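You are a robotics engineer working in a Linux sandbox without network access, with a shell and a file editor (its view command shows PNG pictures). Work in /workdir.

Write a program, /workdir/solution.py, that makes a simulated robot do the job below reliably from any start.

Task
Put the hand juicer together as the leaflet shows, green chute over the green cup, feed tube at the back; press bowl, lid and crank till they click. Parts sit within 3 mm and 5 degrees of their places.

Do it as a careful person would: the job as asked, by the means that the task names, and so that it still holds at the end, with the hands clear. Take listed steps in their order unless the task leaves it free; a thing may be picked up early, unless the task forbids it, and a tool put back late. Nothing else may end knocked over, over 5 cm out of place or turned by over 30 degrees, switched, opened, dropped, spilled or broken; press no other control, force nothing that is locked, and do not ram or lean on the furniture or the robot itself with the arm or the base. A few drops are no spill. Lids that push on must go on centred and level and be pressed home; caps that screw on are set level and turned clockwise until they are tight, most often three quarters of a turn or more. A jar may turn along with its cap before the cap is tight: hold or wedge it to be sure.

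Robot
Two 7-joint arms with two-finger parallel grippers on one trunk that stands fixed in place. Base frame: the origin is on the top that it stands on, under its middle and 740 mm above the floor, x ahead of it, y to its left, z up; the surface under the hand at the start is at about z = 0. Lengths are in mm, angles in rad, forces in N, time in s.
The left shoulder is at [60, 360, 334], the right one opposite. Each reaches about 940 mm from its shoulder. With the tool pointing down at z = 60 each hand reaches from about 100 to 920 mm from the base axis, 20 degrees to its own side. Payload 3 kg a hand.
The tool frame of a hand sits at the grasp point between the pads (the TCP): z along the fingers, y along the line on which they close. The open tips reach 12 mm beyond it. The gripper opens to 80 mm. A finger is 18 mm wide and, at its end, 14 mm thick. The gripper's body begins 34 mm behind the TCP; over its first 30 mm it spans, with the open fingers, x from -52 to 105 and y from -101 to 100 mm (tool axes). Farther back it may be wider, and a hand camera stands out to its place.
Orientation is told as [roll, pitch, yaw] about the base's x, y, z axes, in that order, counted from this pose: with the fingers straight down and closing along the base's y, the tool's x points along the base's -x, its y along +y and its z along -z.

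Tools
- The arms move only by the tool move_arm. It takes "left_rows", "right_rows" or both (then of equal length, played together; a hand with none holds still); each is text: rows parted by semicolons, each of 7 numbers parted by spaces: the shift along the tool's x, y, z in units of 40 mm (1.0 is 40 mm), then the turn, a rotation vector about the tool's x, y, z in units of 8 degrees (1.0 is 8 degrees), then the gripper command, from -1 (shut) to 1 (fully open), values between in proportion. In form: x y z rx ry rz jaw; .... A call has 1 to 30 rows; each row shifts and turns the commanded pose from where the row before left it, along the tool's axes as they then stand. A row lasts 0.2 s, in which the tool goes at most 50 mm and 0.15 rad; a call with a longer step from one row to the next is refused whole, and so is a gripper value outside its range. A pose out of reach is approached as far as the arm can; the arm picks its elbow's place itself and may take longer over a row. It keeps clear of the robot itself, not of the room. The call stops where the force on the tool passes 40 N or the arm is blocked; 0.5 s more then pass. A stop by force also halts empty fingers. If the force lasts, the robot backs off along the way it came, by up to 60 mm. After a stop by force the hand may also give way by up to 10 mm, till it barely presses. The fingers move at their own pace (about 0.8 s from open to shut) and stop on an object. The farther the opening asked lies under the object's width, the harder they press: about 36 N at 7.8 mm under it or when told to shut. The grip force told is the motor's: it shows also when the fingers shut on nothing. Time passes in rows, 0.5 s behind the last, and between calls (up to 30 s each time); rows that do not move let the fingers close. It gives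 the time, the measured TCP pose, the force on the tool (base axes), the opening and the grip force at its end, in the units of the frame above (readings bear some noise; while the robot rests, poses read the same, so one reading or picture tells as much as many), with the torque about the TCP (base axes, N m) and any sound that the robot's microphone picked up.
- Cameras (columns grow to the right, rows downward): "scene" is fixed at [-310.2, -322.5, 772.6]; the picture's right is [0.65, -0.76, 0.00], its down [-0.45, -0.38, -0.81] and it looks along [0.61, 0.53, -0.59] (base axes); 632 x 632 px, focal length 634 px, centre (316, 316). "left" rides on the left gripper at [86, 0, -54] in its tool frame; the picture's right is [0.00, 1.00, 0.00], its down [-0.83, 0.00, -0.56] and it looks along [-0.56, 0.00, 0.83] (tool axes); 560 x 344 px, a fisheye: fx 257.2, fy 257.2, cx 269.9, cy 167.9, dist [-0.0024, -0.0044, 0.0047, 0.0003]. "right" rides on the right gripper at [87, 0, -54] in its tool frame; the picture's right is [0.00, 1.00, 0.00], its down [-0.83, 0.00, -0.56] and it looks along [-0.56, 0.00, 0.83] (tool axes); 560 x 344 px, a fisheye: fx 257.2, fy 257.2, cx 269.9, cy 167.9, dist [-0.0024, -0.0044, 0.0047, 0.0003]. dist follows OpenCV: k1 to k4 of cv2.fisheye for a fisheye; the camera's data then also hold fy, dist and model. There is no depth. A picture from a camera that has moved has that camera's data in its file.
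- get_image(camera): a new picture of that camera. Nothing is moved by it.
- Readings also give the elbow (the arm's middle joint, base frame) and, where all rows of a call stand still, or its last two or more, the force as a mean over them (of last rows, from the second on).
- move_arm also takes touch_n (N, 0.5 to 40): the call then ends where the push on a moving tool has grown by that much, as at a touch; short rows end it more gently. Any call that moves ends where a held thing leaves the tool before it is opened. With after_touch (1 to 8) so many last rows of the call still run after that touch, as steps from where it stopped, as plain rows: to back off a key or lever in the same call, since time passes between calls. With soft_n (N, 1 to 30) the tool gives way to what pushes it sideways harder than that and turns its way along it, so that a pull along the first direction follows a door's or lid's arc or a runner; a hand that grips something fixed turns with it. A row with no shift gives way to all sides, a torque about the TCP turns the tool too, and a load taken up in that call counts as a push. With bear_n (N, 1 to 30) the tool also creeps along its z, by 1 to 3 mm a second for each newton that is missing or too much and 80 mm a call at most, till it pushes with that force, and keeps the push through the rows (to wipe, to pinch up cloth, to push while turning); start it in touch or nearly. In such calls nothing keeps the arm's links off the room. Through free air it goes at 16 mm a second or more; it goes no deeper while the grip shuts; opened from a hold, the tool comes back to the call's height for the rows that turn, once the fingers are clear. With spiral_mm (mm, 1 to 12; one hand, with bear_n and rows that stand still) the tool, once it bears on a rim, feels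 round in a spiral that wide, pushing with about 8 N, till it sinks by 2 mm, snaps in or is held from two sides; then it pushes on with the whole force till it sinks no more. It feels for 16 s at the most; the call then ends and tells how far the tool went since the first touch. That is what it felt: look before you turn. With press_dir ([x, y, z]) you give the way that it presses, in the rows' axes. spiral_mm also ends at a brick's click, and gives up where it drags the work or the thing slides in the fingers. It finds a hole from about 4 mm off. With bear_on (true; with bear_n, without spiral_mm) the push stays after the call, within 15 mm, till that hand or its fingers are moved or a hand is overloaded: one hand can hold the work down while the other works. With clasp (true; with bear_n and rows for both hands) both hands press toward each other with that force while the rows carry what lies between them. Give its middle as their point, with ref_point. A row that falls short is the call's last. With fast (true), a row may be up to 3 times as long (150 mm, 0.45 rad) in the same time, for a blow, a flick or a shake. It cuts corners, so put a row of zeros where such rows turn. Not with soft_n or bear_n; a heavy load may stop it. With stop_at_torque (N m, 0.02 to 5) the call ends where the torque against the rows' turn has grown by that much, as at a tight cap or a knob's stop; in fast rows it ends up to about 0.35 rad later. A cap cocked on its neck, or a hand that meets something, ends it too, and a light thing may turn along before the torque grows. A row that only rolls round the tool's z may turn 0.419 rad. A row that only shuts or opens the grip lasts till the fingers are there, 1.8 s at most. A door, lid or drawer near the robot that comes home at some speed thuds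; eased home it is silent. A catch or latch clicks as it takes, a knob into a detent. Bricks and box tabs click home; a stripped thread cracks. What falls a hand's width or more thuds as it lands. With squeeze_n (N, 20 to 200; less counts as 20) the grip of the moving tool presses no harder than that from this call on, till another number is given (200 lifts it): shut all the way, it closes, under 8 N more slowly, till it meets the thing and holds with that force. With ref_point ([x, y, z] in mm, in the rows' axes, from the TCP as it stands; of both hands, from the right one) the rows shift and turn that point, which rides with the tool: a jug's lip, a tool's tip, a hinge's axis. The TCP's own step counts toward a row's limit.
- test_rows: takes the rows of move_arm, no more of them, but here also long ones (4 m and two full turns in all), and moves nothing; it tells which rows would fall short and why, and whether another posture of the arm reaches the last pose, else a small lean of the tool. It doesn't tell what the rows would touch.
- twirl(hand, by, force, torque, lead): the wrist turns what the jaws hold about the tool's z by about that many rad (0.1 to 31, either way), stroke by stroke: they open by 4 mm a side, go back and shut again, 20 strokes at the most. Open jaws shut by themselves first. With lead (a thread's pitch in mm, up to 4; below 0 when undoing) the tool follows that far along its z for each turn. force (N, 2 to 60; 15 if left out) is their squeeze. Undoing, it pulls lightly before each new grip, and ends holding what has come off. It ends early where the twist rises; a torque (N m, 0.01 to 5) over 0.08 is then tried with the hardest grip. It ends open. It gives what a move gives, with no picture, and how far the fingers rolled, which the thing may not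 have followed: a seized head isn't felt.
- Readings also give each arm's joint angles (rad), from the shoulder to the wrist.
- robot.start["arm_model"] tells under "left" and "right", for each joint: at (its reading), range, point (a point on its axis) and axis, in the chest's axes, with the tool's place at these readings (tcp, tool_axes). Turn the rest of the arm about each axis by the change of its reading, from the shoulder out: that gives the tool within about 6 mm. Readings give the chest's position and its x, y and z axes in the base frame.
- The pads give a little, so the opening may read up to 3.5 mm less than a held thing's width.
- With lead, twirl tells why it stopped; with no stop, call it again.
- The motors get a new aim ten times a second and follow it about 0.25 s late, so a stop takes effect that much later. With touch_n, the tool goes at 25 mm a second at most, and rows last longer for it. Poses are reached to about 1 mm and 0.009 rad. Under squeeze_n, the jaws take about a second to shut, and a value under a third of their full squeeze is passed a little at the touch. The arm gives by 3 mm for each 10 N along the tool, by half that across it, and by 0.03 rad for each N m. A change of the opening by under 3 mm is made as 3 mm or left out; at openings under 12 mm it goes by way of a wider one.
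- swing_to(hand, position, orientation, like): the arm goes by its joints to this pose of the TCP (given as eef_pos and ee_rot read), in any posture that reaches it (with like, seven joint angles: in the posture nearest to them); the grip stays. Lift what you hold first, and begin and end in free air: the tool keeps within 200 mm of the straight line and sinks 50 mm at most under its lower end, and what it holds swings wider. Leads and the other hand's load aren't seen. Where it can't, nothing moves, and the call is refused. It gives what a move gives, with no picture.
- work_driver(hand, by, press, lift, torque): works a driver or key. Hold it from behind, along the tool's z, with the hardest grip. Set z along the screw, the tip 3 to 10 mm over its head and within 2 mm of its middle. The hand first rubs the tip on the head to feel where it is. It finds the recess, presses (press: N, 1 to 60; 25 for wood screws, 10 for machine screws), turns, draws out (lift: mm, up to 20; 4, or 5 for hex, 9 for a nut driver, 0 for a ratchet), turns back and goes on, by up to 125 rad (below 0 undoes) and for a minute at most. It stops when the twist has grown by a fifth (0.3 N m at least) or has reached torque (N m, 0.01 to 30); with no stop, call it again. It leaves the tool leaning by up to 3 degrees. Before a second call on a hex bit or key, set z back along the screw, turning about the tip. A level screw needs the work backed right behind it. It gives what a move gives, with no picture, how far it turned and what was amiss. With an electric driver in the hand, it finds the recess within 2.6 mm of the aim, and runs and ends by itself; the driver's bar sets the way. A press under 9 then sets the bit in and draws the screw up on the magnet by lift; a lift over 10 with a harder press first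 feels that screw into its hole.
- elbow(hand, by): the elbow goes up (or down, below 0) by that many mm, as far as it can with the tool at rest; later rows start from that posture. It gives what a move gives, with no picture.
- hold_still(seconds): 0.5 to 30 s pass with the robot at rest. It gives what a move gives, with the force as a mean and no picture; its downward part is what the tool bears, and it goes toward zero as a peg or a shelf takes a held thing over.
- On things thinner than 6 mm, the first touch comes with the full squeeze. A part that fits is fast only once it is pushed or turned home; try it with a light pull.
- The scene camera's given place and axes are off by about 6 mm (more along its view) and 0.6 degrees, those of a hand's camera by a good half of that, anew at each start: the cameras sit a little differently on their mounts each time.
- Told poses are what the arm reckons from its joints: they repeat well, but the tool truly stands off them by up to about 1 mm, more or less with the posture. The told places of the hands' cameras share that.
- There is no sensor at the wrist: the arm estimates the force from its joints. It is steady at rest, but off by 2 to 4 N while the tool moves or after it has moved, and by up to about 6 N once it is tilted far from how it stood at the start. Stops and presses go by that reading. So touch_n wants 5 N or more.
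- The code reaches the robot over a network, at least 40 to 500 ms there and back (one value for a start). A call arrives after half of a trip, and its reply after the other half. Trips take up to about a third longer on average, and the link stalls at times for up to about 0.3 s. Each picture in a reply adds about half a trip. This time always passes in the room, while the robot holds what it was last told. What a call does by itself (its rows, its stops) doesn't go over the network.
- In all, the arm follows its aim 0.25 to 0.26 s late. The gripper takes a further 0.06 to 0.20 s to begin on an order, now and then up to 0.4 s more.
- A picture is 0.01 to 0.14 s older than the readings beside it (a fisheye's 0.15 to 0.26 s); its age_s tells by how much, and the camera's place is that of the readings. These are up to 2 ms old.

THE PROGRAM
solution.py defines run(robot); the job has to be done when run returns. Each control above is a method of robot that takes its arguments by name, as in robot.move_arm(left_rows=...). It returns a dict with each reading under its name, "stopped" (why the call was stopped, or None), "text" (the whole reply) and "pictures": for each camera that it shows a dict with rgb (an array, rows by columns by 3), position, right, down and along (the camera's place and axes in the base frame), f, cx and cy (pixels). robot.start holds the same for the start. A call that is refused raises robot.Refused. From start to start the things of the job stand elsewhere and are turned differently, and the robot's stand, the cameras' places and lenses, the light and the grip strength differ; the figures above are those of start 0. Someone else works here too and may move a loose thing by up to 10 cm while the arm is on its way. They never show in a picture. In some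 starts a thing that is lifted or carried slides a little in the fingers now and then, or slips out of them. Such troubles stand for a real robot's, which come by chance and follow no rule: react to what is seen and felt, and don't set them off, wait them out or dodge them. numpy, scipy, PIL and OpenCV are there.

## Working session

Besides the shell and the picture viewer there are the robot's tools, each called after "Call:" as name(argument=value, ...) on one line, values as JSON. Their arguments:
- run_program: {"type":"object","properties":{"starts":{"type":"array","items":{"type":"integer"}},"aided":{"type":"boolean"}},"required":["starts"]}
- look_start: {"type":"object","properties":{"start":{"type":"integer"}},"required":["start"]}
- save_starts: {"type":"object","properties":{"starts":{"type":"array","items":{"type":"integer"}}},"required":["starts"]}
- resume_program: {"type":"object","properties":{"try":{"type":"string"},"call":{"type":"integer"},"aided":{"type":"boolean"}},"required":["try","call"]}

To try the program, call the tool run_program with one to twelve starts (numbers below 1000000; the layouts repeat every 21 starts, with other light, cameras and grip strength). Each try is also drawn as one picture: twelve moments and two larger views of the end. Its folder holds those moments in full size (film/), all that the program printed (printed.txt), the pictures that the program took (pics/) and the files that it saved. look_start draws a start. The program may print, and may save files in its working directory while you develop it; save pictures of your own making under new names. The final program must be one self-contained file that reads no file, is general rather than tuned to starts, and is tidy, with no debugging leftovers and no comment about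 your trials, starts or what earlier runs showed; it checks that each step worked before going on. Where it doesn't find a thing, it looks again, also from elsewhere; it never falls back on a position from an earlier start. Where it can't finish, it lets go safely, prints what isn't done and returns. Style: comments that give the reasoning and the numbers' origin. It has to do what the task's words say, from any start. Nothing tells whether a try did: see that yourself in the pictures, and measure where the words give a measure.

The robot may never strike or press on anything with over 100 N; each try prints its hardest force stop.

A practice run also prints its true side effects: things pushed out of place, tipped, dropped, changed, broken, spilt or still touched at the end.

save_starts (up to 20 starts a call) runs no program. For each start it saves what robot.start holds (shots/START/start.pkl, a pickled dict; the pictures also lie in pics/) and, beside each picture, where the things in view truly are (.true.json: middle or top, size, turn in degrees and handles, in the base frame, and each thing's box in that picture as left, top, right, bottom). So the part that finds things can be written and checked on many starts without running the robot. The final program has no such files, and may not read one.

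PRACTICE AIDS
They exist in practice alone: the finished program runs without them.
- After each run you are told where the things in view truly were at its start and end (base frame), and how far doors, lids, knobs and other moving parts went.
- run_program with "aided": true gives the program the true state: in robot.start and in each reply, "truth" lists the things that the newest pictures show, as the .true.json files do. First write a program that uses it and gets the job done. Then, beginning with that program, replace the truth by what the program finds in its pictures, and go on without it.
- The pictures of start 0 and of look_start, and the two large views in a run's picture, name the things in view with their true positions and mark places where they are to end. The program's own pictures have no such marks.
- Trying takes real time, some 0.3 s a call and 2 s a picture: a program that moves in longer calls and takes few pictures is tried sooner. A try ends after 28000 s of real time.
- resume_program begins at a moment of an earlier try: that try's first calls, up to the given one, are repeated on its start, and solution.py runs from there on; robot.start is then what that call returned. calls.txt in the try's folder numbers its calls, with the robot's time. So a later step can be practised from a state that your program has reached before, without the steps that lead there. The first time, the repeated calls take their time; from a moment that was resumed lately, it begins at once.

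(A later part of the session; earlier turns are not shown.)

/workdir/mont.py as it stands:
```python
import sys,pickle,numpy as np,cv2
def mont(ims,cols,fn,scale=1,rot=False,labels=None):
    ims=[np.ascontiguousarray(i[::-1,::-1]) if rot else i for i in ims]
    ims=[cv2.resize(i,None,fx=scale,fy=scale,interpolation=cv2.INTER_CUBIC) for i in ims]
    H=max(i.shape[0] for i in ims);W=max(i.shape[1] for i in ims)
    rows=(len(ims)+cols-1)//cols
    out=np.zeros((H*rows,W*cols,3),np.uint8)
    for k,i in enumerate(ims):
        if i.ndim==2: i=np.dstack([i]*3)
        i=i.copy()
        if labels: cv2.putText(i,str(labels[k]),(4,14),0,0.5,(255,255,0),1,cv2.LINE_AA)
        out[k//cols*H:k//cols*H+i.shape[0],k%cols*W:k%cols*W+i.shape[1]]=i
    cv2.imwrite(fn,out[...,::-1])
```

Call:
run_program(starts=[240,241,243,245,246,247], aided=true)

```text
start 240: the program ran to its end; ended at 1111 s after 680 calls; force stops 0; side effects: none; picture: runs/052_start240/film.png
truly, at the start (base frame, mm): juicer stand middle [319.0, 65.0, 58.0], turned -89.0 degrees; clear juice cup middle [292.0, -132.0, 26.0], turned -78.0 degrees; green pulp cup middle [416.0, -202.0, 26.0], turned -97.0 degrees; pip sieve middle [142.0, -251.0, 9.0], turned 92.0 degrees; orange sealing ring middle [481.0, 121.0, 20.0], turned -90.0 degrees; green wiper cage middle [117.0, 205.0, 26.0], turned -81.0 degrees; steel strainer middle [365.0, 370.0, 31.0], turned 20.0 degrees; brown auger middle [123.0, -49.0, 48.0], turned -67.0 degrees; white thrust washer middle [481.0, 46.0, 20.0], turned -90.0 degrees; green pusher middle [532.0, -219.0, 16.0], turned 177.0 degrees; juicing bowl middle [343.0, 255.0, 23.0], turned 175.0 degrees; juicer lid middle [146.0, 85.0, 26.0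], turned -2.0 degrees; crank middle [465.0, 11.0, 18.0], turned -4.0 degrees; leaflet middle [643.0, 62.0, 133.0], turned -88.0 degrees; blue draining board middle [481.0, 6.0, 14.0], turned -90.0 degrees; large white ring middle [458.0, -278.0, 20.0], turned -90.0 degrees
truly, at the end (base frame, mm): juicer stand middle [319.0, 65.0, 58.0], turned -89.0 degrees; clear juice cup middle [317.0, 149.0, 38.0], turned -78.0 degrees; green pulp cup middle [321.0, -21.0, 38.0], turned -110.0 degrees; pip sieve middle [317.0, 149.0, 63.0], turned 94.0 degrees; green wiper cage middle [319.0, 64.0, 116.0], turned -108.0 degrees; steel strainer middle [319.0, 65.0, 121.0], turned 51.0 degrees; brown auger middle [319.0, 64.0, 146.0], turned -37.0 degrees; green pusher middle [346.0, 66.0, 176.0], turned -92.0 degrees; juicing bowl middle [319.0, 63.0, 109.0], turned -88.0 degrees; juicer lid middle [319.0, 65.0, 152.0], turned -89.0 degrees; crank middle [320.0, 24.0, 204.0], turned -89.0 degrees; leaflet middle [642.0, -550.0, 133.0], turned -90.0 degrees; large white ring middle [458.0, -342.0, 20.0], turned -90.0 degrees; small white ring middle [393.0, -342.0, 20.0], turned -90.0 degrees
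Trying again, as the clear cup has moved.
Trying again, as the sieve doesn't seem to sit in its place.

start 241: the program ran to its end; ended at 728 s after 549 calls; force stops 0; side effects: none; picture: runs/052_start241/film.png
truly, at the start (base frame, mm): juicer stand middle [331.0, 315.0, 58.0], turned -100.0 degrees; clear juice cup middle [372.0, 123.0, 26.0], turned -93.0 degrees; green pulp cup middle [354.0, 0.0, 26.0], turned 165.0 degrees; pip sieve middle [197.0, 33.0, 9.0], turned -20.0 degrees; orange sealing ring middle [458.0, 327.0, 20.0], turned -88.0 degrees; green wiper cage middle [118.0, 476.0, 26.0], turned -78.0 degrees; steel strainer middle [137.0, 206.0, 31.0], turned -169.0 degrees; brown auger middle [258.0, 110.0, 48.0], turned -16.0 degrees; white thrust washer middle [461.0, 253.0, 20.0], turned -88.0 degrees; green pusher middle [592.0, -29.0, 16.0], turned 72.0 degrees; juicing bowl middle [477.0, 514.0, 23.0], turned -85.0 degrees; juicer lid middle [346.0, 540.0, 26.0], turned 4.0 degrees; crank middle [464.0, 141.0, 39.0], turned -88.0 degrees; leaflet middle [642.0, -350.0, 133.0], turned -90.0 degrees; swivel spout middle [473.0, -389.0, 45.0], turned 180.0 degrees; grey spout rest middle [473.0, -380.0, 23.0], turned -90.0 degrees
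truly, at the end (base frame, mm): juicer stand middle [331.0, 315.0, 58.0], turned -100.0 degrees; clear juice cup middle [346.0, 400.0, 38.0], turned 48.0 degrees; green pulp cup middle [316.0, 230.0, 38.0], turned -175.0 degrees; pip sieve middle [345.0, 400.0, 63.0], turned 180.0 degrees; green wiper cage middle [329.0, 315.0, 116.0], turned -167.0 degrees; steel strainer middle [331.0, 315.0, 121.0], turned 122.0 degrees; brown auger middle [331.0, 315.0, 146.0], turned -41.0 degrees; green pusher middle [357.0, 311.0, 176.0], turned 167.0 degrees; juicing bowl middle [330.0, 313.0, 109.0], turned -100.0 degrees; juicer lid middle [331.0, 315.0, 152.0], turned -101.0 degrees; crank middle [323.0, 274.0, 204.0], turned -101.0 degrees; swivel spout middle [473.0, -389.0, 45.0], turned 180.0 degrees; leaflet middle [642.0, -350.0, 133.0], turned -90.0 degrees

start 243: the program ran to its end; ended at 1064 s after 767 calls; force stops 0; side effects: none; picture: runs/052_start243/film.png
truly, at the start (base frame, mm): juicer stand middle [369.0, 132.0, 58.0], turned -90.0 degrees; clear juice cup middle [351.0, -101.0, 26.0], turned -136.0 degrees; green pulp cup middle [353.0, -188.0, 26.0], turned -88.0 degrees; pip sieve middle [118.0, 130.0, 9.0], turned -7.0 degrees; orange sealing ring middle [478.0, 115.0, 20.0], turned -90.0 degrees; green wiper cage middle [249.0, 5.0, 26.0], turned 18.0 degrees; steel strainer middle [191.0, 248.0, 31.0], turned 74.0 degrees; brown auger middle [170.0, -149.0, 48.0], turned -135.0 degrees; white thrust washer middle [478.0, 40.0, 20.0], turned -90.0 degrees; green pusher middle [561.0, -200.0, 16.0], turned -160.0 degrees; juicing bowl middle [478.0, 298.0, 23.0], turned -90.0 degrees; juicer lid middle [316.0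, 345.0, 26.0], turned -92.0 degrees; crank middle [471.0, -156.0, 16.0], turned -8.0 degrees; large white ring middle [458.0, -278.0, 20.0], turned -90.0 degrees; large white ring middle [458.0, -342.0, 20.0], turned -90.0 degrees; leaflet middle [642.0, 75.0, 133.0], turned -90.0 degrees
truly, at the end (base frame, mm): juicer stand middle [369.0, 132.0, 58.0], turned -90.0 degrees; clear juice cup middle [369.0, 217.0, 38.0], turned -91.0 degrees; green pulp cup middle [369.0, 47.0, 38.0], turned 168.0 degrees; pip sieve middle [368.0, 217.0, 63.0], turned 53.0 degrees; green wiper cage middle [369.0, 131.0, 116.0], turned 19.0 degrees; steel strainer middle [369.0, 132.0, 121.0], turned 15.0 degrees; brown auger middle [368.0, 132.0, 146.0], turned -137.0 degrees; white thrust washer middle [368.0, 132.0, 150.0], turned 129.0 degrees; green pusher middle [561.0, -200.0, 16.0], turned -160.0 degrees; juicing bowl middle [369.0, 131.0, 109.0], turned -90.0 degrees; juicer lid middle [300.0, 341.0, 21.0], turned -99.0 degrees; crank middle [471.0, -156.0, 16.0], turned -8.0 degrees; leaflet middle [642.0, -550.0, 133.0], turned -90.0 degrees; large white ring middle [458.0, -342.0, 20.0], turned -90.0 degrees; small white ring middle [393.0, -342.0, 20.0], turned -90.0 degrees
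Trying again, as the lid has slipped out.
Trying again, as the grip on the lid failed.
Trying again, as the grip on the lid failed.
Trying again, as the grip on the lid failed.
Trying again, as the lid lies otherwise than it seemed.
Trying again, as the lid lies otherwise than it seemed.
Trying again, as the grip on the lid failed.
Trying again, as the lid lies otherwise than it seemed.
Trying again, as the grip on the lid failed.
Trying again, as the grip on the lid failed.
Trying again, as the lid lies otherwise than it seemed.
Trying again, as the grip on the lid failed.
Trying again, as the grip on the lid failed.
Trying again, as the grip on the lid failed.
Trying again, as the grip on the lid failed.
Stopped, as the lid has been tried too often. Not done: lid, pusher, crank.

start 245: the program ran to its end; ended at 935 s after 628 calls; force stops 0; side effects: none; picture: runs/052_start245/film.png
truly, at the start (base frame, mm): juicer stand middle [349.0, 104.0, 58.0], turned -90.0 degrees; clear juice cup middle [308.0, -110.0, 26.0], turned -173.0 degrees; green pulp cup middle [286.0, -201.0, 26.0], turned -87.0 degrees; pip sieve middle [150.0, -65.0, 9.0], turned 128.0 degrees; orange sealing ring middle [476.0, 134.0, 20.0], turned -88.0 degrees; green wiper cage middle [357.0, 305.0, 26.0], turned 103.0 degrees; steel strainer middle [197.0, 285.0, 31.0], turned -78.0 degrees; brown auger middle [168.0, 89.0, 48.0], turned -34.0 degrees; white thrust washer middle [478.0, 59.0, 20.0], turned -88.0 degrees; green pusher middle [250.0, 74.0, 16.0], turned -3.0 degrees; juicing bowl middle [469.0, 291.0, 23.0], turned -95.0 degrees; juicer lid middle [354.0, 415.0, 26.0], turned 2.0 degrees; crank middle [456.0, -194.0, 9.0], turned 148.0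 degrees; leaflet middle [632.0, 72.0, 133.0], turned -90.0 degrees; blue draining board middle [480.0, 19.0, 14.0], turned -88.0 degrees; black cartridge middle [441.0, 510.0, 44.0], turned -90.0 degrees
truly, at the end (base frame, mm): juicer stand middle [349.0, 104.0, 58.0], turned -90.0 degrees; clear juice cup middle [350.0, 190.0, 38.0], turned 57.0 degrees; green pulp cup middle [349.0, 19.0, 38.0], turned 171.0 degrees; pip sieve middle [350.0, 190.0, 63.0], turned 98.0 degrees; green wiper cage middle [350.0, 104.0, 116.0], turned 118.0 degrees; steel strainer middle [349.0, 104.0, 121.0], turned -4.0 degrees; brown auger middle [349.0, 104.0, 146.0], turned 70.0 degrees; green pusher middle [376.0, 104.0, 176.0], turned 28.0 degrees; juicing bowl middle [349.0, 102.0, 109.0], turned -90.0 degrees; juicer lid middle [349.0, 104.0, 152.0], turned -90.0 degrees; crank middle [347.0, 63.0, 204.0], turned -92.0 degrees; leaflet middle [642.0, -550.0, 133.0], turned -90.0 degrees; large white ring middle [458.0, -342.0, 20.0], turned -90.0 degrees; small white ring middle [393.0, -342.0, 20.0], turned -90.0 degrees
Trying again, as the clear cup has slipped out.
Trying again, as the clear cup lies otherwise than it seemed.
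Trying again, as the auger doesn't seem to sit in its place.

start 246: the program ran to its end; ended at 767 s after 599 calls; force stops 0; side effects: none; picture: runs/052_start246/film.png
truly, at the start (base frame, mm): juicer stand middle [347.0, 74.0, 58.0], turned -92.0 degrees; clear juice cup middle [295.0, -121.0, 26.0], turned -97.0 degrees; green pulp cup middle [377.0, -180.0, 26.0], turned -91.0 degrees; pip sieve middle [564.0, -255.0, 9.0], turned 53.0 degrees; orange sealing ring middle [470.0, 123.0, 20.0], turned -89.0 degrees; green wiper cage middle [292.0, 275.0, 26.0], turned 97.0 degrees; steel strainer middle [146.0, 240.0, 31.0], turned -85.0 degrees; brown auger middle [273.0, -196.0, 48.0], turned 44.0 degrees; white thrust washer middle [472.0, 48.0, 20.0], turned -89.0 degrees; green pusher middle [385.0, -95.0, 16.0], turned -136.0 degrees; juicing bowl middle [429.0, 321.0, 23.0], turned 51.0 degrees; juicer lid middle [132.0, 7.0, 26.0], turned 40.0 degrees; crank middle [473.0, -64.0, 39.0], turned -89.0 degrees; leaflet middle [637.0, 81.0, 133.0], turned -92.0 degrees; large white ring middle [458.0, -278.0, 20.0], turned -90.0 degrees; small white ring middle [393.0, -278.0, 20.0], turned -90.0 degrees
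truly, at the end (base frame, mm): juicer stand middle [347.0, 74.0, 58.0], turned -92.0 degrees; clear juice cup middle [349.0, 160.0, 38.0], turned -83.0 degrees; green pulp cup middle [345.0, -12.0, 38.0], turned -91.0 degrees; pip sieve middle [349.0, 160.0, 63.0], turned -176.0 degrees; orange sealing ring middle [347.0, 74.0, 84.0], turned -135.0 degrees; green wiper cage middle [347.0, 74.0, 116.0], turned 96.0 degrees; steel strainer middle [347.0, 73.0, 121.0], turned 19.0 degrees; brown auger middle [347.0, 74.0, 146.0], turned 57.0 degrees; white thrust washer middle [347.0, 73.0, 150.0], turned -47.0 degrees; green pusher middle [374.0, 73.0, 176.0], turned -95.0 degrees; juicing bowl middle [347.0, 72.0, 109.0], turned -92.0 degrees; juicer lid middle [347.0, 74.0, 152.0], turned -91.0 degrees; crank middle [345.0, 33.0, 204.0], turned -92.0 degrees; leaflet middle [642.0, -550.0, 133.0], turned -90.0 degrees; large white ring middle [458.0, -342.0, 20.0], turned -90.0 degrees; small white ring middle [393.0, -342.0, 20.0], turned -90.0 degrees
Trying again, as the sieve has slipped out.

start 247: the program ran to its end; ended at 842 s after 543 calls; force stops 0; side effects: none; picture: runs/052_start247/film.png
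truly, at the start (base frame, mm): juicer stand middle [282.0, 30.0, 58.0], turned 8.0 degrees; clear juice cup middle [282.0, -94.0, 26.0], turned -85.0 degrees; green pulp cup middle [383.0, -184.0, 26.0], turned -86.0 degrees; pip sieve middle [161.0, -175.0, 9.0], turned -82.0 degrees; orange sealing ring middle [481.0, 50.0, 20.0], turned -93.0 degrees; green wiper cage middle [308.0, 378.0, 26.0], turned 80.0 degrees; steel strainer middle [133.0, 186.0, 31.0], turned 113.0 degrees; brown auger middle [104.0, -63.0, 48.0], turned -128.0 degrees; white thrust washer middle [477.0, -24.0, 20.0], turned -93.0 degrees; green pusher middle [595.0, -252.0, 16.0], turned -167.0 degrees; juicing bowl middle [479.0, 312.0, 23.0], turned -89.0 degrees; juicer lid middle [344.0, 186.0, 26.0], turned -147.0 degrees; crank middle [470.0, -135.0, 39.0], turned -93.0 degrees; leaflet middle [636.0, 50.0, 133.0], turned -90.0 degrees; large white ring middle [458.0, -342.0, 20.0], turned -90.0 degrees; large white ring middle [458.0, -278.0, 20.0], turned -90.0 degrees
truly, at the end (base frame, mm): juicer stand middle [282.0, 30.0, 58.0], turned 8.0 degrees; clear juice cup middle [197.0, 18.0, 38.0], turned -107.0 degrees; green pulp cup middle [367.0, 42.0, 38.0], turned -48.0 degrees; pip sieve middle [196.0, 18.0, 63.0], turned -118.0 degrees; orange sealing ring middle [281.0, 31.0, 84.0], turned -130.0 degrees; green wiper cage middle [282.0, 31.0, 116.0], turned 178.0 degrees; steel strainer middle [282.0, 31.0, 121.0], turned -164.0 degrees; brown auger middle [282.0, 30.0, 146.0], turned -151.0 degrees; white thrust washer middle [282.0, 30.0, 150.0], turned 149.0 degrees; green pusher middle [278.0, 57.0, 176.0], turned -129.0 degrees; juicing bowl middle [284.0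, 31.0, 109.0], turned 8.0 degrees; juicer lid middle [282.0, 30.0, 152.0], turned 8.0 degrees; crank middle [323.0, 35.0, 204.0], turned 7.0 degrees; leaflet middle [642.0, -550.0, 133.0], turned -90.0 degrees; large white ring middle [458.0, -342.0, 20.0], turned -90.0 degrees; small white ring middle [393.0, -342.0, 20.0], turned -90.0 degrees
```

```bash
cd /workdir && python3 sm.py 52:243 | cut -c1-6000; grep -n "== lid" runs/052_start243/log.txt
```

```text
052_start243: | clear#84 | clear c#85 R 0.0/0.0 | green c#112 R 0.3/0.3 | sieve#139 R 0.3/0.3 | ring#166 R 0.0/0.0 SLID[35](0.60>0.70 #1) | inspect#190 | bowl#211 R 0.0/0.0 snap | cage#251 R 0.0/0.0 | straine#275 R 0.0/0.0 | auger#305 L 0.3/0.3 | washer#345 L 0.0/0.0 SLID[62](0.27>0.72 #1) | lid#372 R 0.0/0.0 m0.35(v65) <#391 0.0 stopped in row 4 (right hand): the held thing left the tool  []> !!the lid has slipped out {refind lid [66, 67] True 309 343 44 tilt 2.8 err -0.6 0.8 -0.7 m0.39/0.63 22s} | inspect#406 | lid#429 R1relay 0.1/0.0 !!the grip on the lid failed | lid#452 R1relay 0.2/0.0 m0.30(v77) !!the grip on the lid failed | lid#475 t t R1relay 0.2/0.0 {REFUSED #495 swing_to 295 383 163 } m0.32(v80) !!the grip on the lid failed | lid#506 R1relay 0.3/0.0 !!the lid lies otherwise than it seemed | lid#524 t R1relay 0.2/0.0 {REFUSED #540 swing_to 297 383 162 } !!the lid lies otherwise than it seemed | lid#548 L1relay 0.6/0.0 !!the grip on the lid failed | lid#571 t R1relay 0.2/0.0 {REFUSED #587 swing_to 279 308 170 } !!the lid lies otherwise than it seemed | lid#592 R1relay 0.6/0.0 !!the grip on the lid failed | lid#615 R1relay 0.3/0.0 !!the grip on the lid failed | lid#638 L1relay 0.5/0.0 !!the lid lies otherwise than it seemed | lid#656 t L1relay 0.6/0.0 !!the grip on the lid failed | lid#683 t R1relay 0.3/0.0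 !!the grip on the lid failed | lid#709 t L1relay 0.6/0.0 !!the grip on the lid failed | lid#736 R1relay 0.5/0.0 !!the grip on the lid failed !!the lid has been tried too often {end t1064 real 1432 swings 154}
203:== lid call 372 t498 real 963
222:== lid call 429 t586 real 1043
230:== lid call 452 t619 real 1069
238:== lid call 475 t652 real 1101
249:== lid call 506 t692 real 1138
253:== lid call 524 t718 real 1164
261:== lid call 548 t749 real 1194
269:== lid call 571 t785 real 1224
275:== lid call 592 t814 real 1246
283:== lid call 615 t847 real 1270
291:== lid call 638 t881 real 1296
295:== lid call 656 t906 real 1314
304:== lid call 683 t942 real 1341
313:== lid call 709 t976 real 1368
322:== lid call 736 t1015 real 1398
```

View /workdir/runs/052_start243/film.png

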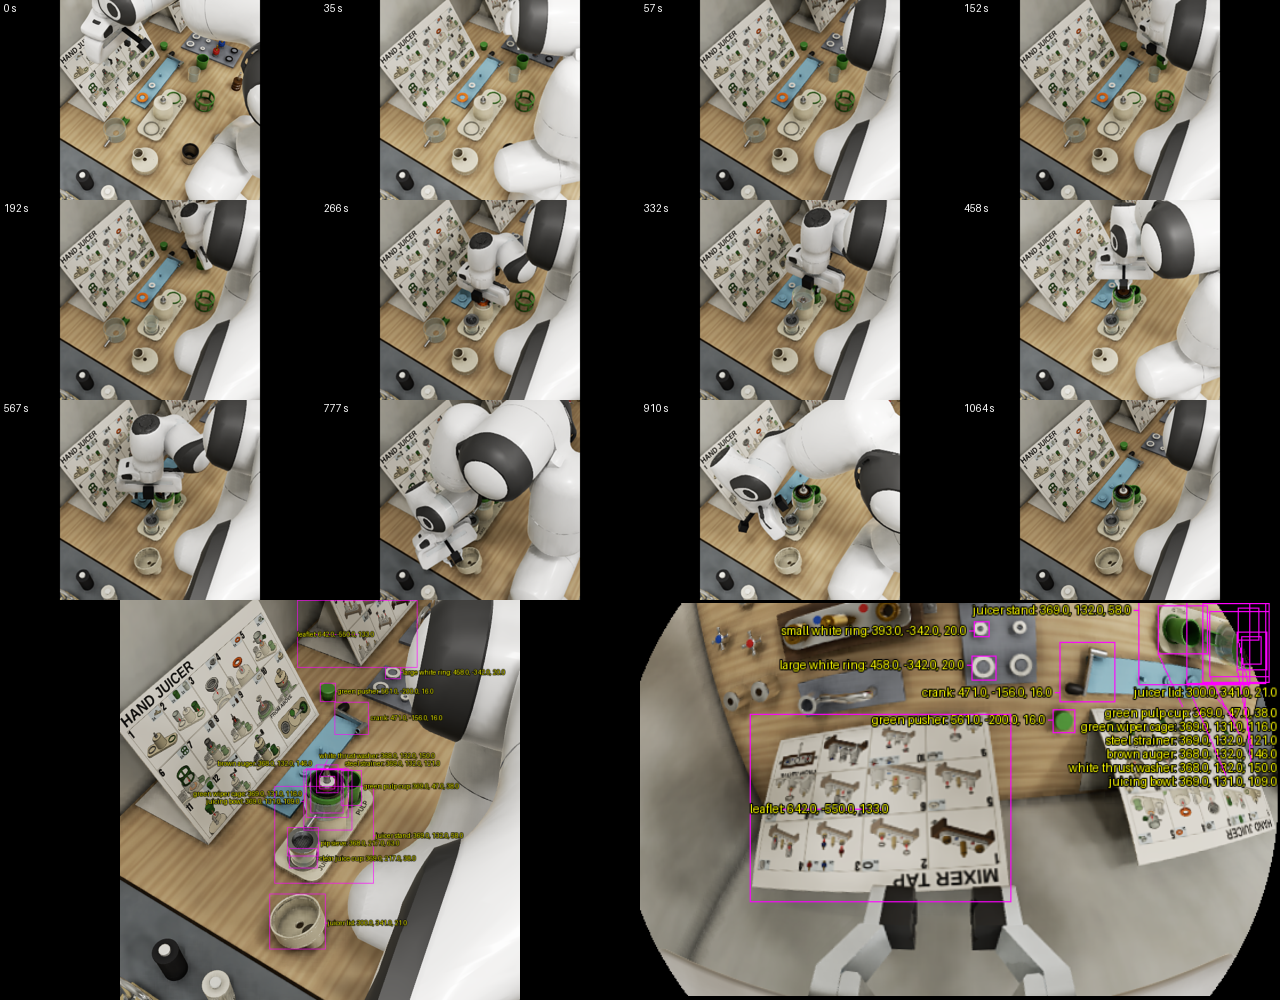

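```bash
cd /workdir && sed -n 203,335p runs/052_start243/log.txt | cut -c1-170 | grep -v "fit \|test:" | head -110
```

```text
== lid call 372 t498 real 963
  plan lid right grip 0 cost 1.5 lean 0.00 0.00 to 370 131 127
    sight confirm lid [64] merit 0.36 score 0.63 at 315.6 346.5 0.6 step 0.3 1.7 1.0 err -0.4 1.5 0.3 y-0.3
      #386 t520 r {'touch_n': 6.0} pos 342.8 344.6 89.1 F 0.0 0.6 -0.3 w 54.2   []
    sight confirm lid [64, 65] merit 0.35 score 0.61 at 315.8 346.3 1.3 step 0.1 -0.1 0.7 err -0.2 1.3 1.0 y-0.2
      #389 t523 r {'touch_n': 6.0} pos 344.1 344.6 49.8 F -0.2 1.2 0.9 w 54.2   []
      #390 t525 r {'squeeze_n': 200} pos 343.5 344.7 50.1 F 1.0 2.3 -0.1 w 36.4   []
      #391 t526 r {} pos 343.3 343.9 221.4 F 1.1 0.6 -0.9 w 0.0 stopped in row 4 (right hand): the held thing left the tool  []
  !! the lid has slipped out
  refind lid [66, 67] True 309 343 44 tilt 2.8 err -0.6 0.8 -0.7 m0.39/0.63 22s
== inspect call 406 t540 real 1009
    TRUE miss 1.0 -1.0 0.2  stand err -0.5 1.5 0.6 y-0.2
    TRUE miss -1.0 0.0 0.1  stand err 0.5 2.1 0.7 y-0.1
== lid call 429 t586 real 1043
  plan lid right grip 1relay cost 3.4 lean 0.09 0.01 to 369 134 129
    sight confirm lid [72, 73] merit 0.54 score 0.70 at 307.6 342.1 46.4 step -1.6 -0.5 1.0 err -2.2 0.3 1.2
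      #446 t610 r {'touch_n': 6.0} pos 298.4 298.6 83.5 F 0.4 -0.2 2.0 w 19.2   []
    sight confirm lid [72, 73, 74] merit 0.51 score 0.66 at 307.8 341.8 46.8 step 0.1 -0.2 1.4 err -2.1 0.1 1.7
      #449 t615 r {'touch_n': 6.0} pos 298.7 299.4 43.7 F 0.4 1.1 1.4 w 19.2   []
      #450 t616 r {'squeeze_n': 200} pos 298.8 299.6 44.2 F 0.8 1.7 2.5 w 6.6   []
  !! the grip on the lid failed
== lid call 452 t619 real 1069
  plan lid right grip 1relay cost 3.5 lean 0.19 0.01 to 369 134 129
    sight confirm lid [75, 76] merit 0.36 score 0.76 at 308.5 340.8 47.1 step 0.9 -0.6 1.7 err -1.2 1.4 2.0
      #469 t644 r {'touch_n': 6.0} pos 307.7 296.1 79.3 F -0.1 1.8 3.0 w 19.6   []
    sight confirm lid [75, 76, 77] merit 0.30 score 0.75 at 308.4 340.7 46.9 step 0.1 -0.0 1.6 err -1.3 1.4 1.8
      #472 t649 r {'touch_n': 6.0} pos 306.4 296.5 40.1 F -0.7 1.6 1.7 w 19.6   []
      #473 t650 r {'squeeze_n': 200} pos 306.4 296.7 40.6 F -0.8 1.9 2.3 w 6.6   []
  !! the grip on the lid failed
== lid call 475 t652 real 1101
  plan lid right grip 1relay cost 4.3 lean 0.17 0.01 to 369 134 129
      REFUSED #495 swing_to 295 383 163 it found no way there; nothing moved
    sight confirm lid [78, 79] merit 0.39 score 0.79 at 309.5 341.0 47.2 step 1.2 0.1 1.8 err -0.2 1.5 2.1
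      #500 t684 r {'touch_n': 6.0} pos 297.1 382.9 89.9 F -1.0 1.9 1.8 w 19.6   []
    sight confirm lid [78, 79, 80] merit 0.32 score 0.75 at 309.4 341.1 47.1 step 0.0 -0.0 1.7 err -0.3 1.5 1.9
      #503 t688 r {'touch_n': 6.0} pos 295.5 381.8 50.4 F 0.2 -0.2 3.1 w 19.6   []
      #504 t690 r {'squeeze_n': 200} pos 295.5 381.7 50.9 F 0.1 -0.6 4.3 w 6.3   []
  !! the grip on the lid failed
== lid call 506 t692 real 1138
  plan lid right grip 1relay cost 4.3 lean 0.35 0.01 to 369 134 129
    sight confirm lid [81, 82] merit 0.47 score 0.82 at 309.9 340.5 46.4 step 0.6 -0.1 1.0 err 0.3 0.3 1.3
  !! the lid lies otherwise than it seemed
== lid call 524 t718 real 1164
  plan lid right grip 1relay cost 4.2 lean 0.16 0.01 to 369 134 129
      REFUSED #540 swing_to 297 383 162 it found no way there; nothing moved
    sight confirm lid [83, 84] merit 0.55 score 0.71 at 307.9 339.6 46.4 step -2.1 -1.3 1.0 err -1.8 -0.9 1.3
      #545 t746 r {'touch_n': 6.0} pos 294.2 382.3 90.2 F 1.3 0.1 2.0 w 19.2   []
    sight confirm lid [83, 84, 85] merit 0.47 score 0.61 at 308.4 339.8 46.4 step 0.4 0.2 1.1 err -1.5 -0.8 1.4
  !! the lid lies otherwise than it seemed
== lid call 548 t749 real 1194
  plan lid left grip 1relay cost 4.2 lean 0.61 0.01 to 369 134 129
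    sight confirm lid [86, 87] merit 0.58 score 0.77 at 309.4 340.4 44.8 step 0.0 -0.2 -0.6 err -0.2 -0.1 -0.3
      #565 t777 l {'touch_n': 6.0} pos 328.2 379.8 75.9 F 0.0 -2.3 1.3 w 19.2   []
    sight confirm lid [86, 87, 88] merit 0.56 score 0.76 at 309.4 340.4 44.9 step 0.0 -0.2 -0.5 err -0.2 -0.0 -0.3
      #568 t782 l {'touch_n': 6.0} pos 328.4 379.7 35.9 F -1.7 -0.5 1.1 w 19.2   []
      #569 t783 l {'squeeze_n': 200} pos 328.5 379.9 36.7 F -1.9 -1.2 2.9 w 6.6   []
  !! the grip on the lid failed
== lid call 571 t785 real 1224
  plan lid right grip 1relay cost 4.3 lean 0.18 0.01 to 369 134 129
      REFUSED #587 swing_to 279 308 170 it found no way there; nothing moved
    sight confirm lid [89, 90] merit 0.46 score 0.78 at 309.9 342.8 46.4 step 0.1 0.1 1.0 err 0.3 1.2 1.3
  !! the lid lies otherwise than it seemed
== lid call 592 t814 real 1246
  plan lid right grip 1relay cost 4.6 lean 0.58 0.01 to 369 134 129
    sight confirm lid [91, 92] merit 0.57 score 0.75 at 308.1 342.1 46.4 step 0.1 -0.2 1.0 err -1.6 0.4 1.3
      #609 t839 r {'touch_n': 6.0} pos 335.9 375.1 74.0 F 1.2 2.6 0.4 w 19.2   []
    sight confirm lid [91, 92, 93] merit 0.51 score 0.69 at 308.6 341.9 46.6 step 0.4 -0.1 1.2 err -1.3 0.3 1.5
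      #612 t844 r {'touch_n': 6.0} pos 336.2 374.9 34.1 F 1.1 0.7 -0.1 w 19.2   []
      #613 t844 r {'squeeze_n': 200} pos 336.3 374.8 34.2 F 1.4 0.6 0.1 w 6.3   []
  !! the grip on the lid failed
== lid call 615 t847 real 1270
  plan lid right grip 1relay cost 4.8 lean 0.35 0.01 to 369 134 129
    sight confirm lid [94, 95] merit 0.45 score 0.80 at 310.1 343.9 47.0 step 1.7 2.2 1.6 err 0.4 1.4 1.8
      #632 t873 r {'touch_n': 6.0} pos 299.7 300.5 83.5 F 0.2 1.2 1.6 w 19.2   []
    sight confirm lid [94, 95, 96] merit 0.39 score 0.73 at 309.9 343.9 47.0 step -0.2 0.0 1.6 err 0.2 1.4 1.8
      #635 t877 r {'touch_n': 6.0} pos 299.2 301.1 42.8 F 1.1 1.8 1.1 w 19.2   []
      #636 t879 r {'squeeze_n': 200} pos 299.3 301.2 43.3 F 1.1 1.9 1.5 w 6.6   []
  !! the grip on the lid failed
== lid call 638 t881 real 1296
  plan lid left grip 1relay cost 4.7 lean 0.54 0.01 to 369 134 129
    sight confirm lid [97, 98] merit 0.41 score 0.79 at 310.0 340.1 45.3 step 0.1 -0.1 -0.1 err 0.3 -1.0 0.2
  !! the lid lies otherwise than it seemed
== lid call 656 t906 real 1314
  plan lid left grip 1relay cost 5.0 lean 0.56 0.01 to 369 134 129
    sight confirm lid [99, 100] merit 0.54 score 0.78 at 309.8 340.7 45.1 step 0.1 -0.0 -0.3 err 0.3 -0.3 -0.1
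      #677 t934 l {'touch_n': 6.0} pos 344.6 362.9 69.8 F -0.2 -0.6 0.2 w 19.6   []
    sight confirm lid [99, 100, 101] merit 0.55 score 0.77 at 309.8 340.7 45.1 step 0.1 -0.0 -0.2 err 0.2 -0.4 0.0
      #680 t938 l {'touch_n': 6.0} pos 345.3 362.9 29.4 F -0.9 -2.4 0.0 w 19.6   []
      #681 t939 l {'squeeze_n': 200} pos 345.3 362.8 29.8 F -1.5 -2.9 2.3 w 6.6   []
  !! the grip on the lid failed
== lid call 683 t942 real 1341
  plan lid right grip 1relay cost 5.4 lean 0.35 0.01 to 369 134 129
    sight confirm lid [102, 103] merit 0.57 score 0.68 at 309.2 341.3 46.4 step 0.1 -0.3 1.1 err -2.4 0.2 1.3
      #703 t969 r {'touch_n': 6.0} pos 287.1 303.2 86.9 F -0.5 -0.6 0.7 w 19.6   []
    sight confirm lid [102, 103, 104] merit 0.54 score 0.64 at 309.7 341.1 46.8 step 0.4 -0.2 1.5 err -2.0 -0.0 1.7
      #706 t973 r {'touch_n': 6.0} pos 289.4 302.3 46.5 F 0.5 -0.1 1.0 w 19.6   []
      #707 t974 r {'squeeze_n': 200} pos 289.7 302.4 47.8 F 0.5 -0.1 1.7 w 6.6   []
  !! the grip on the lid failed
== lid call 709 t976 real 1368
  plan lid left grip 1relay cost 5.0 lean 0.61 0.01 to 369 134 129
    sight confirm lid [105, 106] merit 0.65 score 0.77 at 310.1 341.5 45.9 step 0.1 -0.1 0.4 err -0.5 1.0 0.7
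      #730 t1006 l {'touch_n': 6.0} pos 290.4 302.2 86.1 F -1.0 -1.2 1.1 w 19.6   []
    sight confirm lid [105, 106, 107] merit 0.60 score 0.72 at 310.3 341.2 45.7 step 0.2 -0.4 0.3 err -0.4 0.6 0.6
      #733 t1011 l {'touch_n': 6.0} pos 290.4 302.0 45.9 F -0.5 -1.5 -0.9 w 19.6   []
      #734 t1012 l {'squeeze_n': 200} pos 290.3 302.0 46.0 F -1.0 -1.8 -0.3 w 6.6   []
  !! the grip on the lid failed
== lid call 736 t1015 real 1398
  plan lid right grip 1relay cost 5.1 lean 0.45 0.01 to 369 134 129
    sight confirm lid [108, 109] merit 0.37 score 0.70 at 306.6 340.1 46.6 step 0.2 0.0 1.2 err -2.3 -0.7 1.5
      #754 t1044 r {'touch_n': 6.0} pos 306.6 296.3 79.6 F 2.0 -0.2 2.7 w 19.6   []
```

```bash
cd /workdir && sed -n 1,125p src/h_plan.py; grep -n '"lid"' -A8 src/c_models.py | head -40
```

```text
# ---------------------------------------------------------------------------------------------
# Grasps

FINGERTIPS = 12.0
# The fingers clear a part by half of this on each side as they come and go.
PLAY = 16.0
# The hand looks at a part from these heights above its grasp.
HIGH_LOOK, LOW_LOOK = 90.0, 40.0
# When a part is passed from hand to hand, they come and go this far along their fingers.
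STANDOFF = 110.0
# A part that leans by more than this has fallen over.
FALLEN = 0.6
# What passing a part on is worth in awkwardness: as much as a hand that leans by 65 degrees.
RELAY = 2.0
# These are held some 30 mm above their middles. Lifted so from their sides, their weight swivels them in the pads.
LONG = ("strainer", "auger")


@cache
def finger_points(opening):
    return Shape(*finger_boxes(opening)).cloud(4)


class Grip:
    """A way to hold a part: across width, at a point of its frame that may lie wall mm beside the given one.

    reach is how far the fingertips go past that point. yaws and pitches turn the tool within the part's
    frame, after the turn of roll about its x. gap is how far above its seat the part may be let go, and
    cost what speaks against this grip where another would do."""

    def __init__(self, width, point, reach=9.0, wall=0.0, gap=2.0, cost=0.0, roll=0.0, play=PLAY, squeeze=None,
                 yaws=spread(0, 2 * np.pi, 0.262)[1:], pitches=(0, 0.3, -0.3, 0.55, -0.55, 0.8, -0.8, 1.05, -1.05)):
        self.width, self.reach, self.gap, self.cost, self.roll = width, reach, gap, cost, roll
        self.opening = min(width + play, FULLY_OPEN)
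        # The wide parts are thin-walled or of rubber, and get the lightest grip; the others get all of it.
        self.squeeze = squeeze or (20 if width > 40 else 200)
        families = [(pitch, side) for pitch in pitches for side in {wall, -wall}]
        # Where little room is left under the point, a leaning tool meets it with its pads' lowest corner.
        corner = 6 * (reach < 5 and not roll)
        spots = [(-corner * np.clip(np.sin(2 * pitch) / 0.8, -1, 1), 0, FINGERTIPS - reach) for pitch, _ in families]
        # In the tool's frame: the gripped point, with z along the gripped cylinder and y across the jaws.
        self.pivots = [pose(spot) @ inverse(tool_at((0, 0, 0), 0, pitch)) for (pitch, _), spot in zip(families, spots)]
        self.tools = np.array([[pose(point, (roll, 0, 0)) @ yawed(yaw) @ pose((0, side, 0)) @ inverse(pivot)
                                for yaw in yaws] for (_, side), pivot in zip(families, self.pivots)])

    def holds(self, width):
        """Whether the jaws have the part at this opening. The pads give by up to 3.5 mm."""
        return max(self.width - 5, 1) < width < self.width + 2.5


ACROSS, ALONG = (0, np.pi), (np.pi / 2, -np.pi / 2)
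# Held by its very rim, a cup leaves the hand more room above the column.
CUP_GRIPS = [Grip(53.5, (0, 0, 44)), Grip(53.8, (0, 0, 48), reach=3.7, cost=1)]
GRIPS = {
    "stand": [Grip(22, (0, 0, 92.5), reach=5.5)],
    "clear cup": CUP_GRIPS,
    "green cup": CUP_GRIPS,
    "sieve": [Grip(57, (0, 0, 13.5), reach=3.7)],
    # The fingertips come down on the column, or on the strainer's rim, before these two are home.
    "ring": [Grip(47, (0, 0, 1.9), reach=3.7, gap=6)],
    "washer": [Grip(27.5, (0, 0, 2.2), reach=reach, gap=reach + 4.3, squeeze=20, cost=cost)
               for reach, cost in ((6.2, 0), (3.7, 1.5))],
    # These two are too wide for the jaws and are pinched by their walls.
    "bowl": [Grip(3.3, (0, 0, 38), wall=40.5)],
    "cage": [Grip(3.3, (0, 0, 48), reach=3.7, wall=36)],
    "strainer": [Grip(57.5, (0, 0, 58), reach=3.7)],
    "auger": [Grip(12, (0, 0, 70), reach=7)],
    "lid": [Grip(37, (0, TUBE_OFFSET, 46))],
    "pusher": [Grip(36, (0, 0, 24.5), reach=3.7)],
    # By its knob, with the hub out to the side, where the hand's camera sees it best. Stood on its hub, it
    # tips by 17 degrees, and the fingers need more play to come down past the leaning knob.
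    "crank": [Grip(22, (KNOB_REACH, 0, 49), reach=6.5, yaws=ALONG, pitches=spread(-0.6, 0.6, 0.15),
                   play=play, cost=cost) for play, cost in ((PLAY, 0), (30, 0.5))],
}


def from_below(width, point, **options):
    return Grip(width, point, pitches=spread(1.05, 2 * np.pi - 1.05, 0.262), **options)


def by_faces(width, point, **options):
    return Grip(width, point, roll=np.pi / 2, yaws=ACROSS, pitches=spread(0, 2 * np.pi, 0.175)[1:], **options)


# A fallen part is taken from above however it lies, in a way that leaves room for the other hand's grip.
FALLEN_GRIPS = {
    "clear cup": [from_below(50, (0, 0, 12)), by_faces(51.8, (0, 0, 26), reach=-13, cost=1)],
    "green cup": [from_below(50, (0, 0, 12)), by_faces(51.8, (0, 0, 26), reach=-13, cost=1)],
    "sieve": [from_below(42, (0, 0, 4), reach=3.7)],
    "bowl": [from_below(26, (58, 0, 7), yaws=ACROSS), by_faces(46.3, (0, 0, 23.2), reach=-26),
             from_below(10.6, (-58, 0, 7.5), yaws=ACROSS, cost=1)],
    "cage": [from_below(3.3, (0, 0, 4), reach=3.7, wall=36), by_faces(52, (0, 0, 26), reach=-24)],
    "strainer": [from_below(52, (0, 0, 12)), by_faces(61.2, (0, 0, 30.6), reach=-14, cost=1)],
    "auger": [from_below(38.5, (0, 0, 26))],
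    "lid": [from_below(3.3, (0, 0, 7), wall=44.1), by_faces(31.9, (0, 0, 16), reach=-30)],
    "pusher": [from_below(28.8, (0, 0, 6))],
    # The crank gets these however it lies. The shallower ones are for when it is partly on the draining board.
    "crank": [by_faces(5.2, (28, 0, 26.6), reach=6.5), by_faces(5.2, (28, 0, 26.6), reach=0.5, cost=2),
              from_below(14.6, (0, 0, 10), reach=5.5, yaws=ALONG, cost=0.5),
              from_below(14.6, (0, 0, 9), reach=2.5, yaws=ALONG, cost=2),
              by_faces(30.9, (0, 0, 15.5), reach=3, cost=3),
              Grip(22, (KNOB_REACH, 0, 49), reach=5, play=24, cost=1, yaws=spread(0, 2 * np.pi, 0.53)[1:],
                   pitches=spread(-1.9, 1.9, 0.32))],
}
# Presses are planned like grasps: the fingertips come down on the bowl's rim, on the lid to both sides
# of its middle, and, shut, on the crank's hub.
PRESSES = {name: Grip(opening - PLAY, (0, 0, top + 3), reach=0, pitches=(0, 0.3, -0.3))
           for name, opening, top in (("bowl", 72, 46.3), ("lid", 50, 31.9), ("crank", 0, 30.9))}


def above_table(tools, opening):
    """Tool poses raised, by 5 mm at the most, till the fingertips clear the table."""
    lowest = apply(tools, lattice((-9, 9), np.array([-1, 1]) * (opening / 2 + 14), [FINGERTIPS]))[..., 2].min(-1)
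    return shifted(tools, np.clip(1.2 - lowest, 0, 5)[..., None] * UP)


def kinship(tools, other):
    """From 1 for tool poses that are like another down to 0 for those some 60 mm to its side or 0.8 rad off."""
    turns = length(rotvec((inverse(other) @ tools).reshape(-1, 4, 4))).reshape(tools.shape[:-2])
    return np.exp(-length((tools - other)[..., :3, 3] / (40, 40, 200)) ** 2 - (turns / 0.5) ** 2)


def effort(room, maps, arm, tools, opening, meeting=False):
    """How awkward it is for an arm to come down to each of many poses or, at a meeting of the hands, to
    come in from its own side."""
45:    "lid": Shape(*LID, Tube("cream", 18.5, 31.9, 51.4, bore=15.4, frame=pose((0, TUBE_OFFSET, 0)))),
46-    "pusher": Shape(Tube("green", 18.3, 18, 30), Tube("green", 18.3, 30, 32.1, top_radius=16.5),
47-                    Tube("green", 14.4, 1.4, 18)),
48-    "crank": Shape(Tube("steel", 7.3, 0, 30.9), Box("steel", (0, 83.5), (-6, 6), (24, 29.2)), *KNOB),
49-}
50-# The things that aren't round, each with a round piece by which it is first spotted.
51:CORES = {"stand": Shape(*COLUMN), "bowl": Shape(*BOWL), "lid": Shape(*LID), "crank": Shape(*KNOB)}
52-
53-# Middle and spread of each colour, as logarithms of brightness, red / green and blue / green, in a
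54-# light in which the table's wood has the first one.
55-WOOD = np.array([5.0, 0.12, -0.27])
56-TONES = {
57-    "black": ((3.8, 0.1, -0.17), (0.8, 0.2, 0.3)), "brown": ((4.0, 0.34, -0.43), (0.7, 0.18, 0.3)),
58-    "clear": ((4.95, 0.02, -0.16), (0.4, 0.1, 0.13)), "cream": ((5.25, 0.04, -0.12), (0.35, 0.1, 0.14)),
59-    "green": ((4.3, -0.38, -0.7), (0.9, 0.27, 0.36)), "orange": ((4.75, 0.57, -0.84), (0.55, 0.24, 0.34)),
--
69:    "washer": (0, 0, 148), "lid": (0, 0, 126), "pusher": (0, TUBE_OFFSET, 160), "crank": (0, 0, 174),
70-}
71-# Till they are pressed, these rest so much higher.
72:PROUD = {"bowl": 1.3, "lid": 2.2, "crank": 1.7}
73-# These have no guide that centres them.
74-UNGUIDED = ("clear cup", "green cup", "sieve")
75-
76-
```

```bash
cd /workdir && sed -n 1,48p src/c_models.py; python3 - <<'E'
import glob,re,collections
R=collections.defaultdict(list)
for f in sorted(glob.glob('runs/0[2-5]*/log.txt')):
    cur=None
    for l in open(f):
        m=re.match(r'  plan (.*) (left|right) grip (\w+) cost',l)
        if m: cur=(m[1],m[3].replace('relay',''))
        elif 'squeeze_n' in l and cur:
            R[cur].append(float(l.split(' w ')[1].split()[0])); cur=None
import numpy as np
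for k in sorted(R): v=np.array(R[k]); print(k,len(v),np.percentile(v,[0,10,50,90,100]).round(1))
E
```

```text
# ---------------------------------------------------------------------------------------------
# The juicer

# All sizes are measured on the parts. Each frame lies at the middle of the part's foot, and on the
# finished juicer all are turned like the stand's: x toward PULP, y toward the back.
CUP_REACH = 86.0
TUBE_OFFSET = 27.3
KNOB_REACH = 76.5


def cup(colour):
    return Shape(Tube(colour, 24.2, 0, 51.8, bore=24.0, top_radius=27.1), Tube(colour, 24.4, 0, 3))


COLUMN = [Tube("cream", 40.2, 12, 79.7, top_radius=36.1), Tube("cream", 36.1, 79.7, 82, top_radius=34.7),
          Tube("steel", 11, 82, 96.2), Tube("steel", 11, 96.2, 98, top_radius=9.5),
          Tube("steel", 5, 98, 114.7), Tube("steel", 5, 114.7, 116, top_radius=3.5)]
PLATE = [Box("cream", (-97.7, 97.7), (-52, 52), (0, 12)), Box("cream", (-125, 125), (-24.7, 24.7), (0, 12)),
         *[Tube("cream", 27.3, 0, 12, frame=pose((x, y, 0))) for x in (-97.7, 97.7) for y in (-24.7, 24.7)],
         Tube("green", 31, 12, 12.5, bore=25.5, frame=pose((CUP_REACH, 0, 0))),
         Tube("steel", 31, 12, 12.5, bore=25.5, frame=pose((-CUP_REACH, 0, 0)))]
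BOWL = [Tube("clear", 42, 0, 46.3, bore=39), Tube("clear", 40, 0, 3.7, bore=11.6)]
OUTLETS = [Box("green", (41.8, 73.9), (-13, 13), (1.5, 5.2)), Box("green", (41.8, 73.9), (10.2, 13), (1.5, 16.1)),
           Box("green", (41.8, 73.9), (-13, -10.2), (1.5, 16.1)),
           Tube("steel", 5.3, 42, 69.8, frame=pose((0, 0, 7.5), (0, -np.pi / 2, 0)))]
LID = [Tube("cream", 45.7, 0, 31.9, bore=42.5), Tube("cream", 43, 28, 31.9, bore=6.3)]
KNOB = [Tube("black", radius, foot, top, top_radius=top_radius, frame=pose((KNOB_REACH, 0, 0)))
        for radius, foot, top, top_radius in ((7.8, 29.2, 43, 11), (11, 43, 55.2, 11), (11, 55.2, 63, 7))]

SHAPES = {
    "stand": Shape(*PLATE, *COLUMN),
    "clear cup": cup("clear"),
    "green cup": cup("green"),
    "sieve": Shape(Tube("chrome", 28.5, 10.2, 17.7, bore=19.7), Tube("chrome", 21, 0, 10.2, bore=19.7),
                   Tube("chrome", 20, 0, 4)),
    "ring": Shape(Tube("orange", 23.8, 0, 3.8, bore=11.6)),
    "bowl": Shape(*BOWL, *OUTLETS),
    # The cage's six thin bars are left out, so that its turn needn't be known.
    "cage": Shape(Tube("green", 37.8, 0, 7.1, bore=34.1), Tube("green", 37.8, 40.7, 52, bore=34.1)),
    "strainer": Shape(Tube("black", 29, 51.8, 61.2, bore=25.5), Tube("mesh", 25.4, 3, 51.8, top_radius=27.5),
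                      Tube("black", 25.4, 0, 3, bore=11)),
    "auger": Shape(Tube("brown", 19.3, 0, 48.7, top_radius=19.5), Tube("steel", 6, 48.7, 74.3),
                   Tube("steel", 4, 74.3, 94.5)),
    "washer": Shape(Tube("white", 13.7, 0, 4.3, bore=6.8)),
    "lid": Shape(*LID, Tube("cream", 18.5, 31.9, 51.4, bore=15.4, frame=pose((0, TUBE_OFFSET, 0)))),
    "pusher": Shape(Tube("green", 18.3, 18, 30), Tube("green", 18.3, 30, 32.1, top_radius=16.5),
                    Tube("green", 14.4, 1.4, 18)),
    "crank": Shape(Tube("steel", 7.3, 0, 30.9), Box("steel", (0, 83.5), (-6, 6), (24, 29.2)), *KNOB),
('auger', '0') 88 [ 7.3  7.7 10.8 11.  11.1]
('auger', '1') 1 [35.9 35.9 35.9 35.9 35.9]
('bowl', '0') 89 [3.  3.1 3.4 3.7 4. ]
('cage', '0') 89 [2.1 2.8 3.5 4.  4.2]
('cage', '2') 1 [51.7 51.7 51.7 51.7 51.7]
('clear cup', '0') 104 [51.8 52.1 52.6 53.  56.4]
('clear cup', '1') 4 [52.5 52.5 52.6 53.  53.2]
('clear cup', '2') 6 [ 0.  24.4 49.  51.8 54.6]
('crank', '0') 24 [ 0.  20.5 20.7 20.9 21. ]
('crank', '1') 32 [ 6.3 14.4 21.  21.1 21.6]
('crank', '2') 21 [ 6.1  6.1  6.2  6.5 14.4]
('crank', '3') 11 [ 6.   6.3  6.3 14.4 14.5]
('crank', '4') 13 [14.  14.3 14.5 14.6 14.8]
('crank', '5') 9 [ 0.  10.6 14.3 14.8 14.8]
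('crank', '7') 5 [20.7 20.7 20.9 21.  21.1]
('green cup', '0') 90 [ 0.  52.1 52.6 53.1 53.4]
('green cup', '2') 4 [49.  49.8 51.7 51.7 51.7]
('green cup', '3') 1 [51.7 51.7 51.7 51.7 51.7]
('lid', '0') 82 [35.3 35.6 36.5 36.6 36.7]
('lid', '1') 10 [6.3 6.3 6.6 6.6 6.6]
('lid', 'press') 1 [35.3 35.3 35.3 35.3 35.3]
('pusher', '0') 98 [34.6 34.8 35.  35.1 35.3]
('pusher', '1') 1 [28.2 28.2 28.2 28.2 28.2]
('ring', '0') 99 [44.3 45.2 46.6 47.  47.2]
('sieve', '0') 92 [55.  55.2 55.8 56.4 59.1]
('sieve', '1') 1 [43.2 43.2 43.2 43.2 43.2]
('stand', '0') 7 [21.6 21.7 21.7 21.8 21.8]
('strainer', '0') 87 [56.2 56.5 57.3 57.7 57.8]
('strainer', '1') 2 [51.1 51.1 51.3 51.5 51.5]
('strainer', '2') 2 [61.9 61.9 61.9 61.9 61.9]
('washer', '0') 75 [24.8 25.4 26.  26.9 27.4]
('washer', '1') 8 [25.1 25.2 26.2 26.3 26.4]
```

```bash
cd /workdir && python3 ov.py 52:243 73,86,99,105 1.1; cat ov.py | head -30
```

```text
"""ov.py run ids [names] : overlay of the things as known at the NEXT view"""
import sys,pickle,glob,os
sys.path.insert(0,'/workdir')
from lib import *
from mont import mont
def rundir(r): return glob.glob('/workdir/runs/%03d_start%s'%(int(str(r).split(':')[0]),(str(r)+':*').split(':')[1]))[0]
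def view(r,i):
    d=pickle.load(open(rundir(r)+'/v%03d.pkl'%i,'rb')); m=Mount(); m.fix=d['fix']; m.told=d['told']; m.cast=d.get('cast',m.cast)
    v=View(d['picture'],m,d['width']); v.id=i; v.things=d['things']; v.truth=d['truth']; v.side=d['side']; return v
def draw(v,items,k=1.5,every=3):
    im=cv2.resize(v.rgb,None,fx=k,fy=k,interpolation=cv2.INTER_CUBIC)
    for s,f in items:
        for q in Trace(v,s,f,1,[o for o in items if o[1] is not f]).pixels[::every]: cv2.circle(im,tuple(((q+0.5)*k).astype(int)),0,(255,0,0))
    return im
if __name__=='__main__':
    r=sys.argv[1]; ids=list(map(int,sys.argv[2].split(','))); k=float(sys.argv[3]) if len(sys.argv)>3 else 1.2; ims=[]
    for i in ids:
        v=view(r,i); th=view(r,i+1).things if os.path.exists(rundir(r)+'/v%03d.pkl'%(i+1)) else v.things
        ims.append(draw(v,[(SHAPES[n],f) for n,f in th.items()],k))
    mont(ims,2 if k>1 else 3,'/workdir/tmp/o.png',1,labels=list(map(str,ids)))
```

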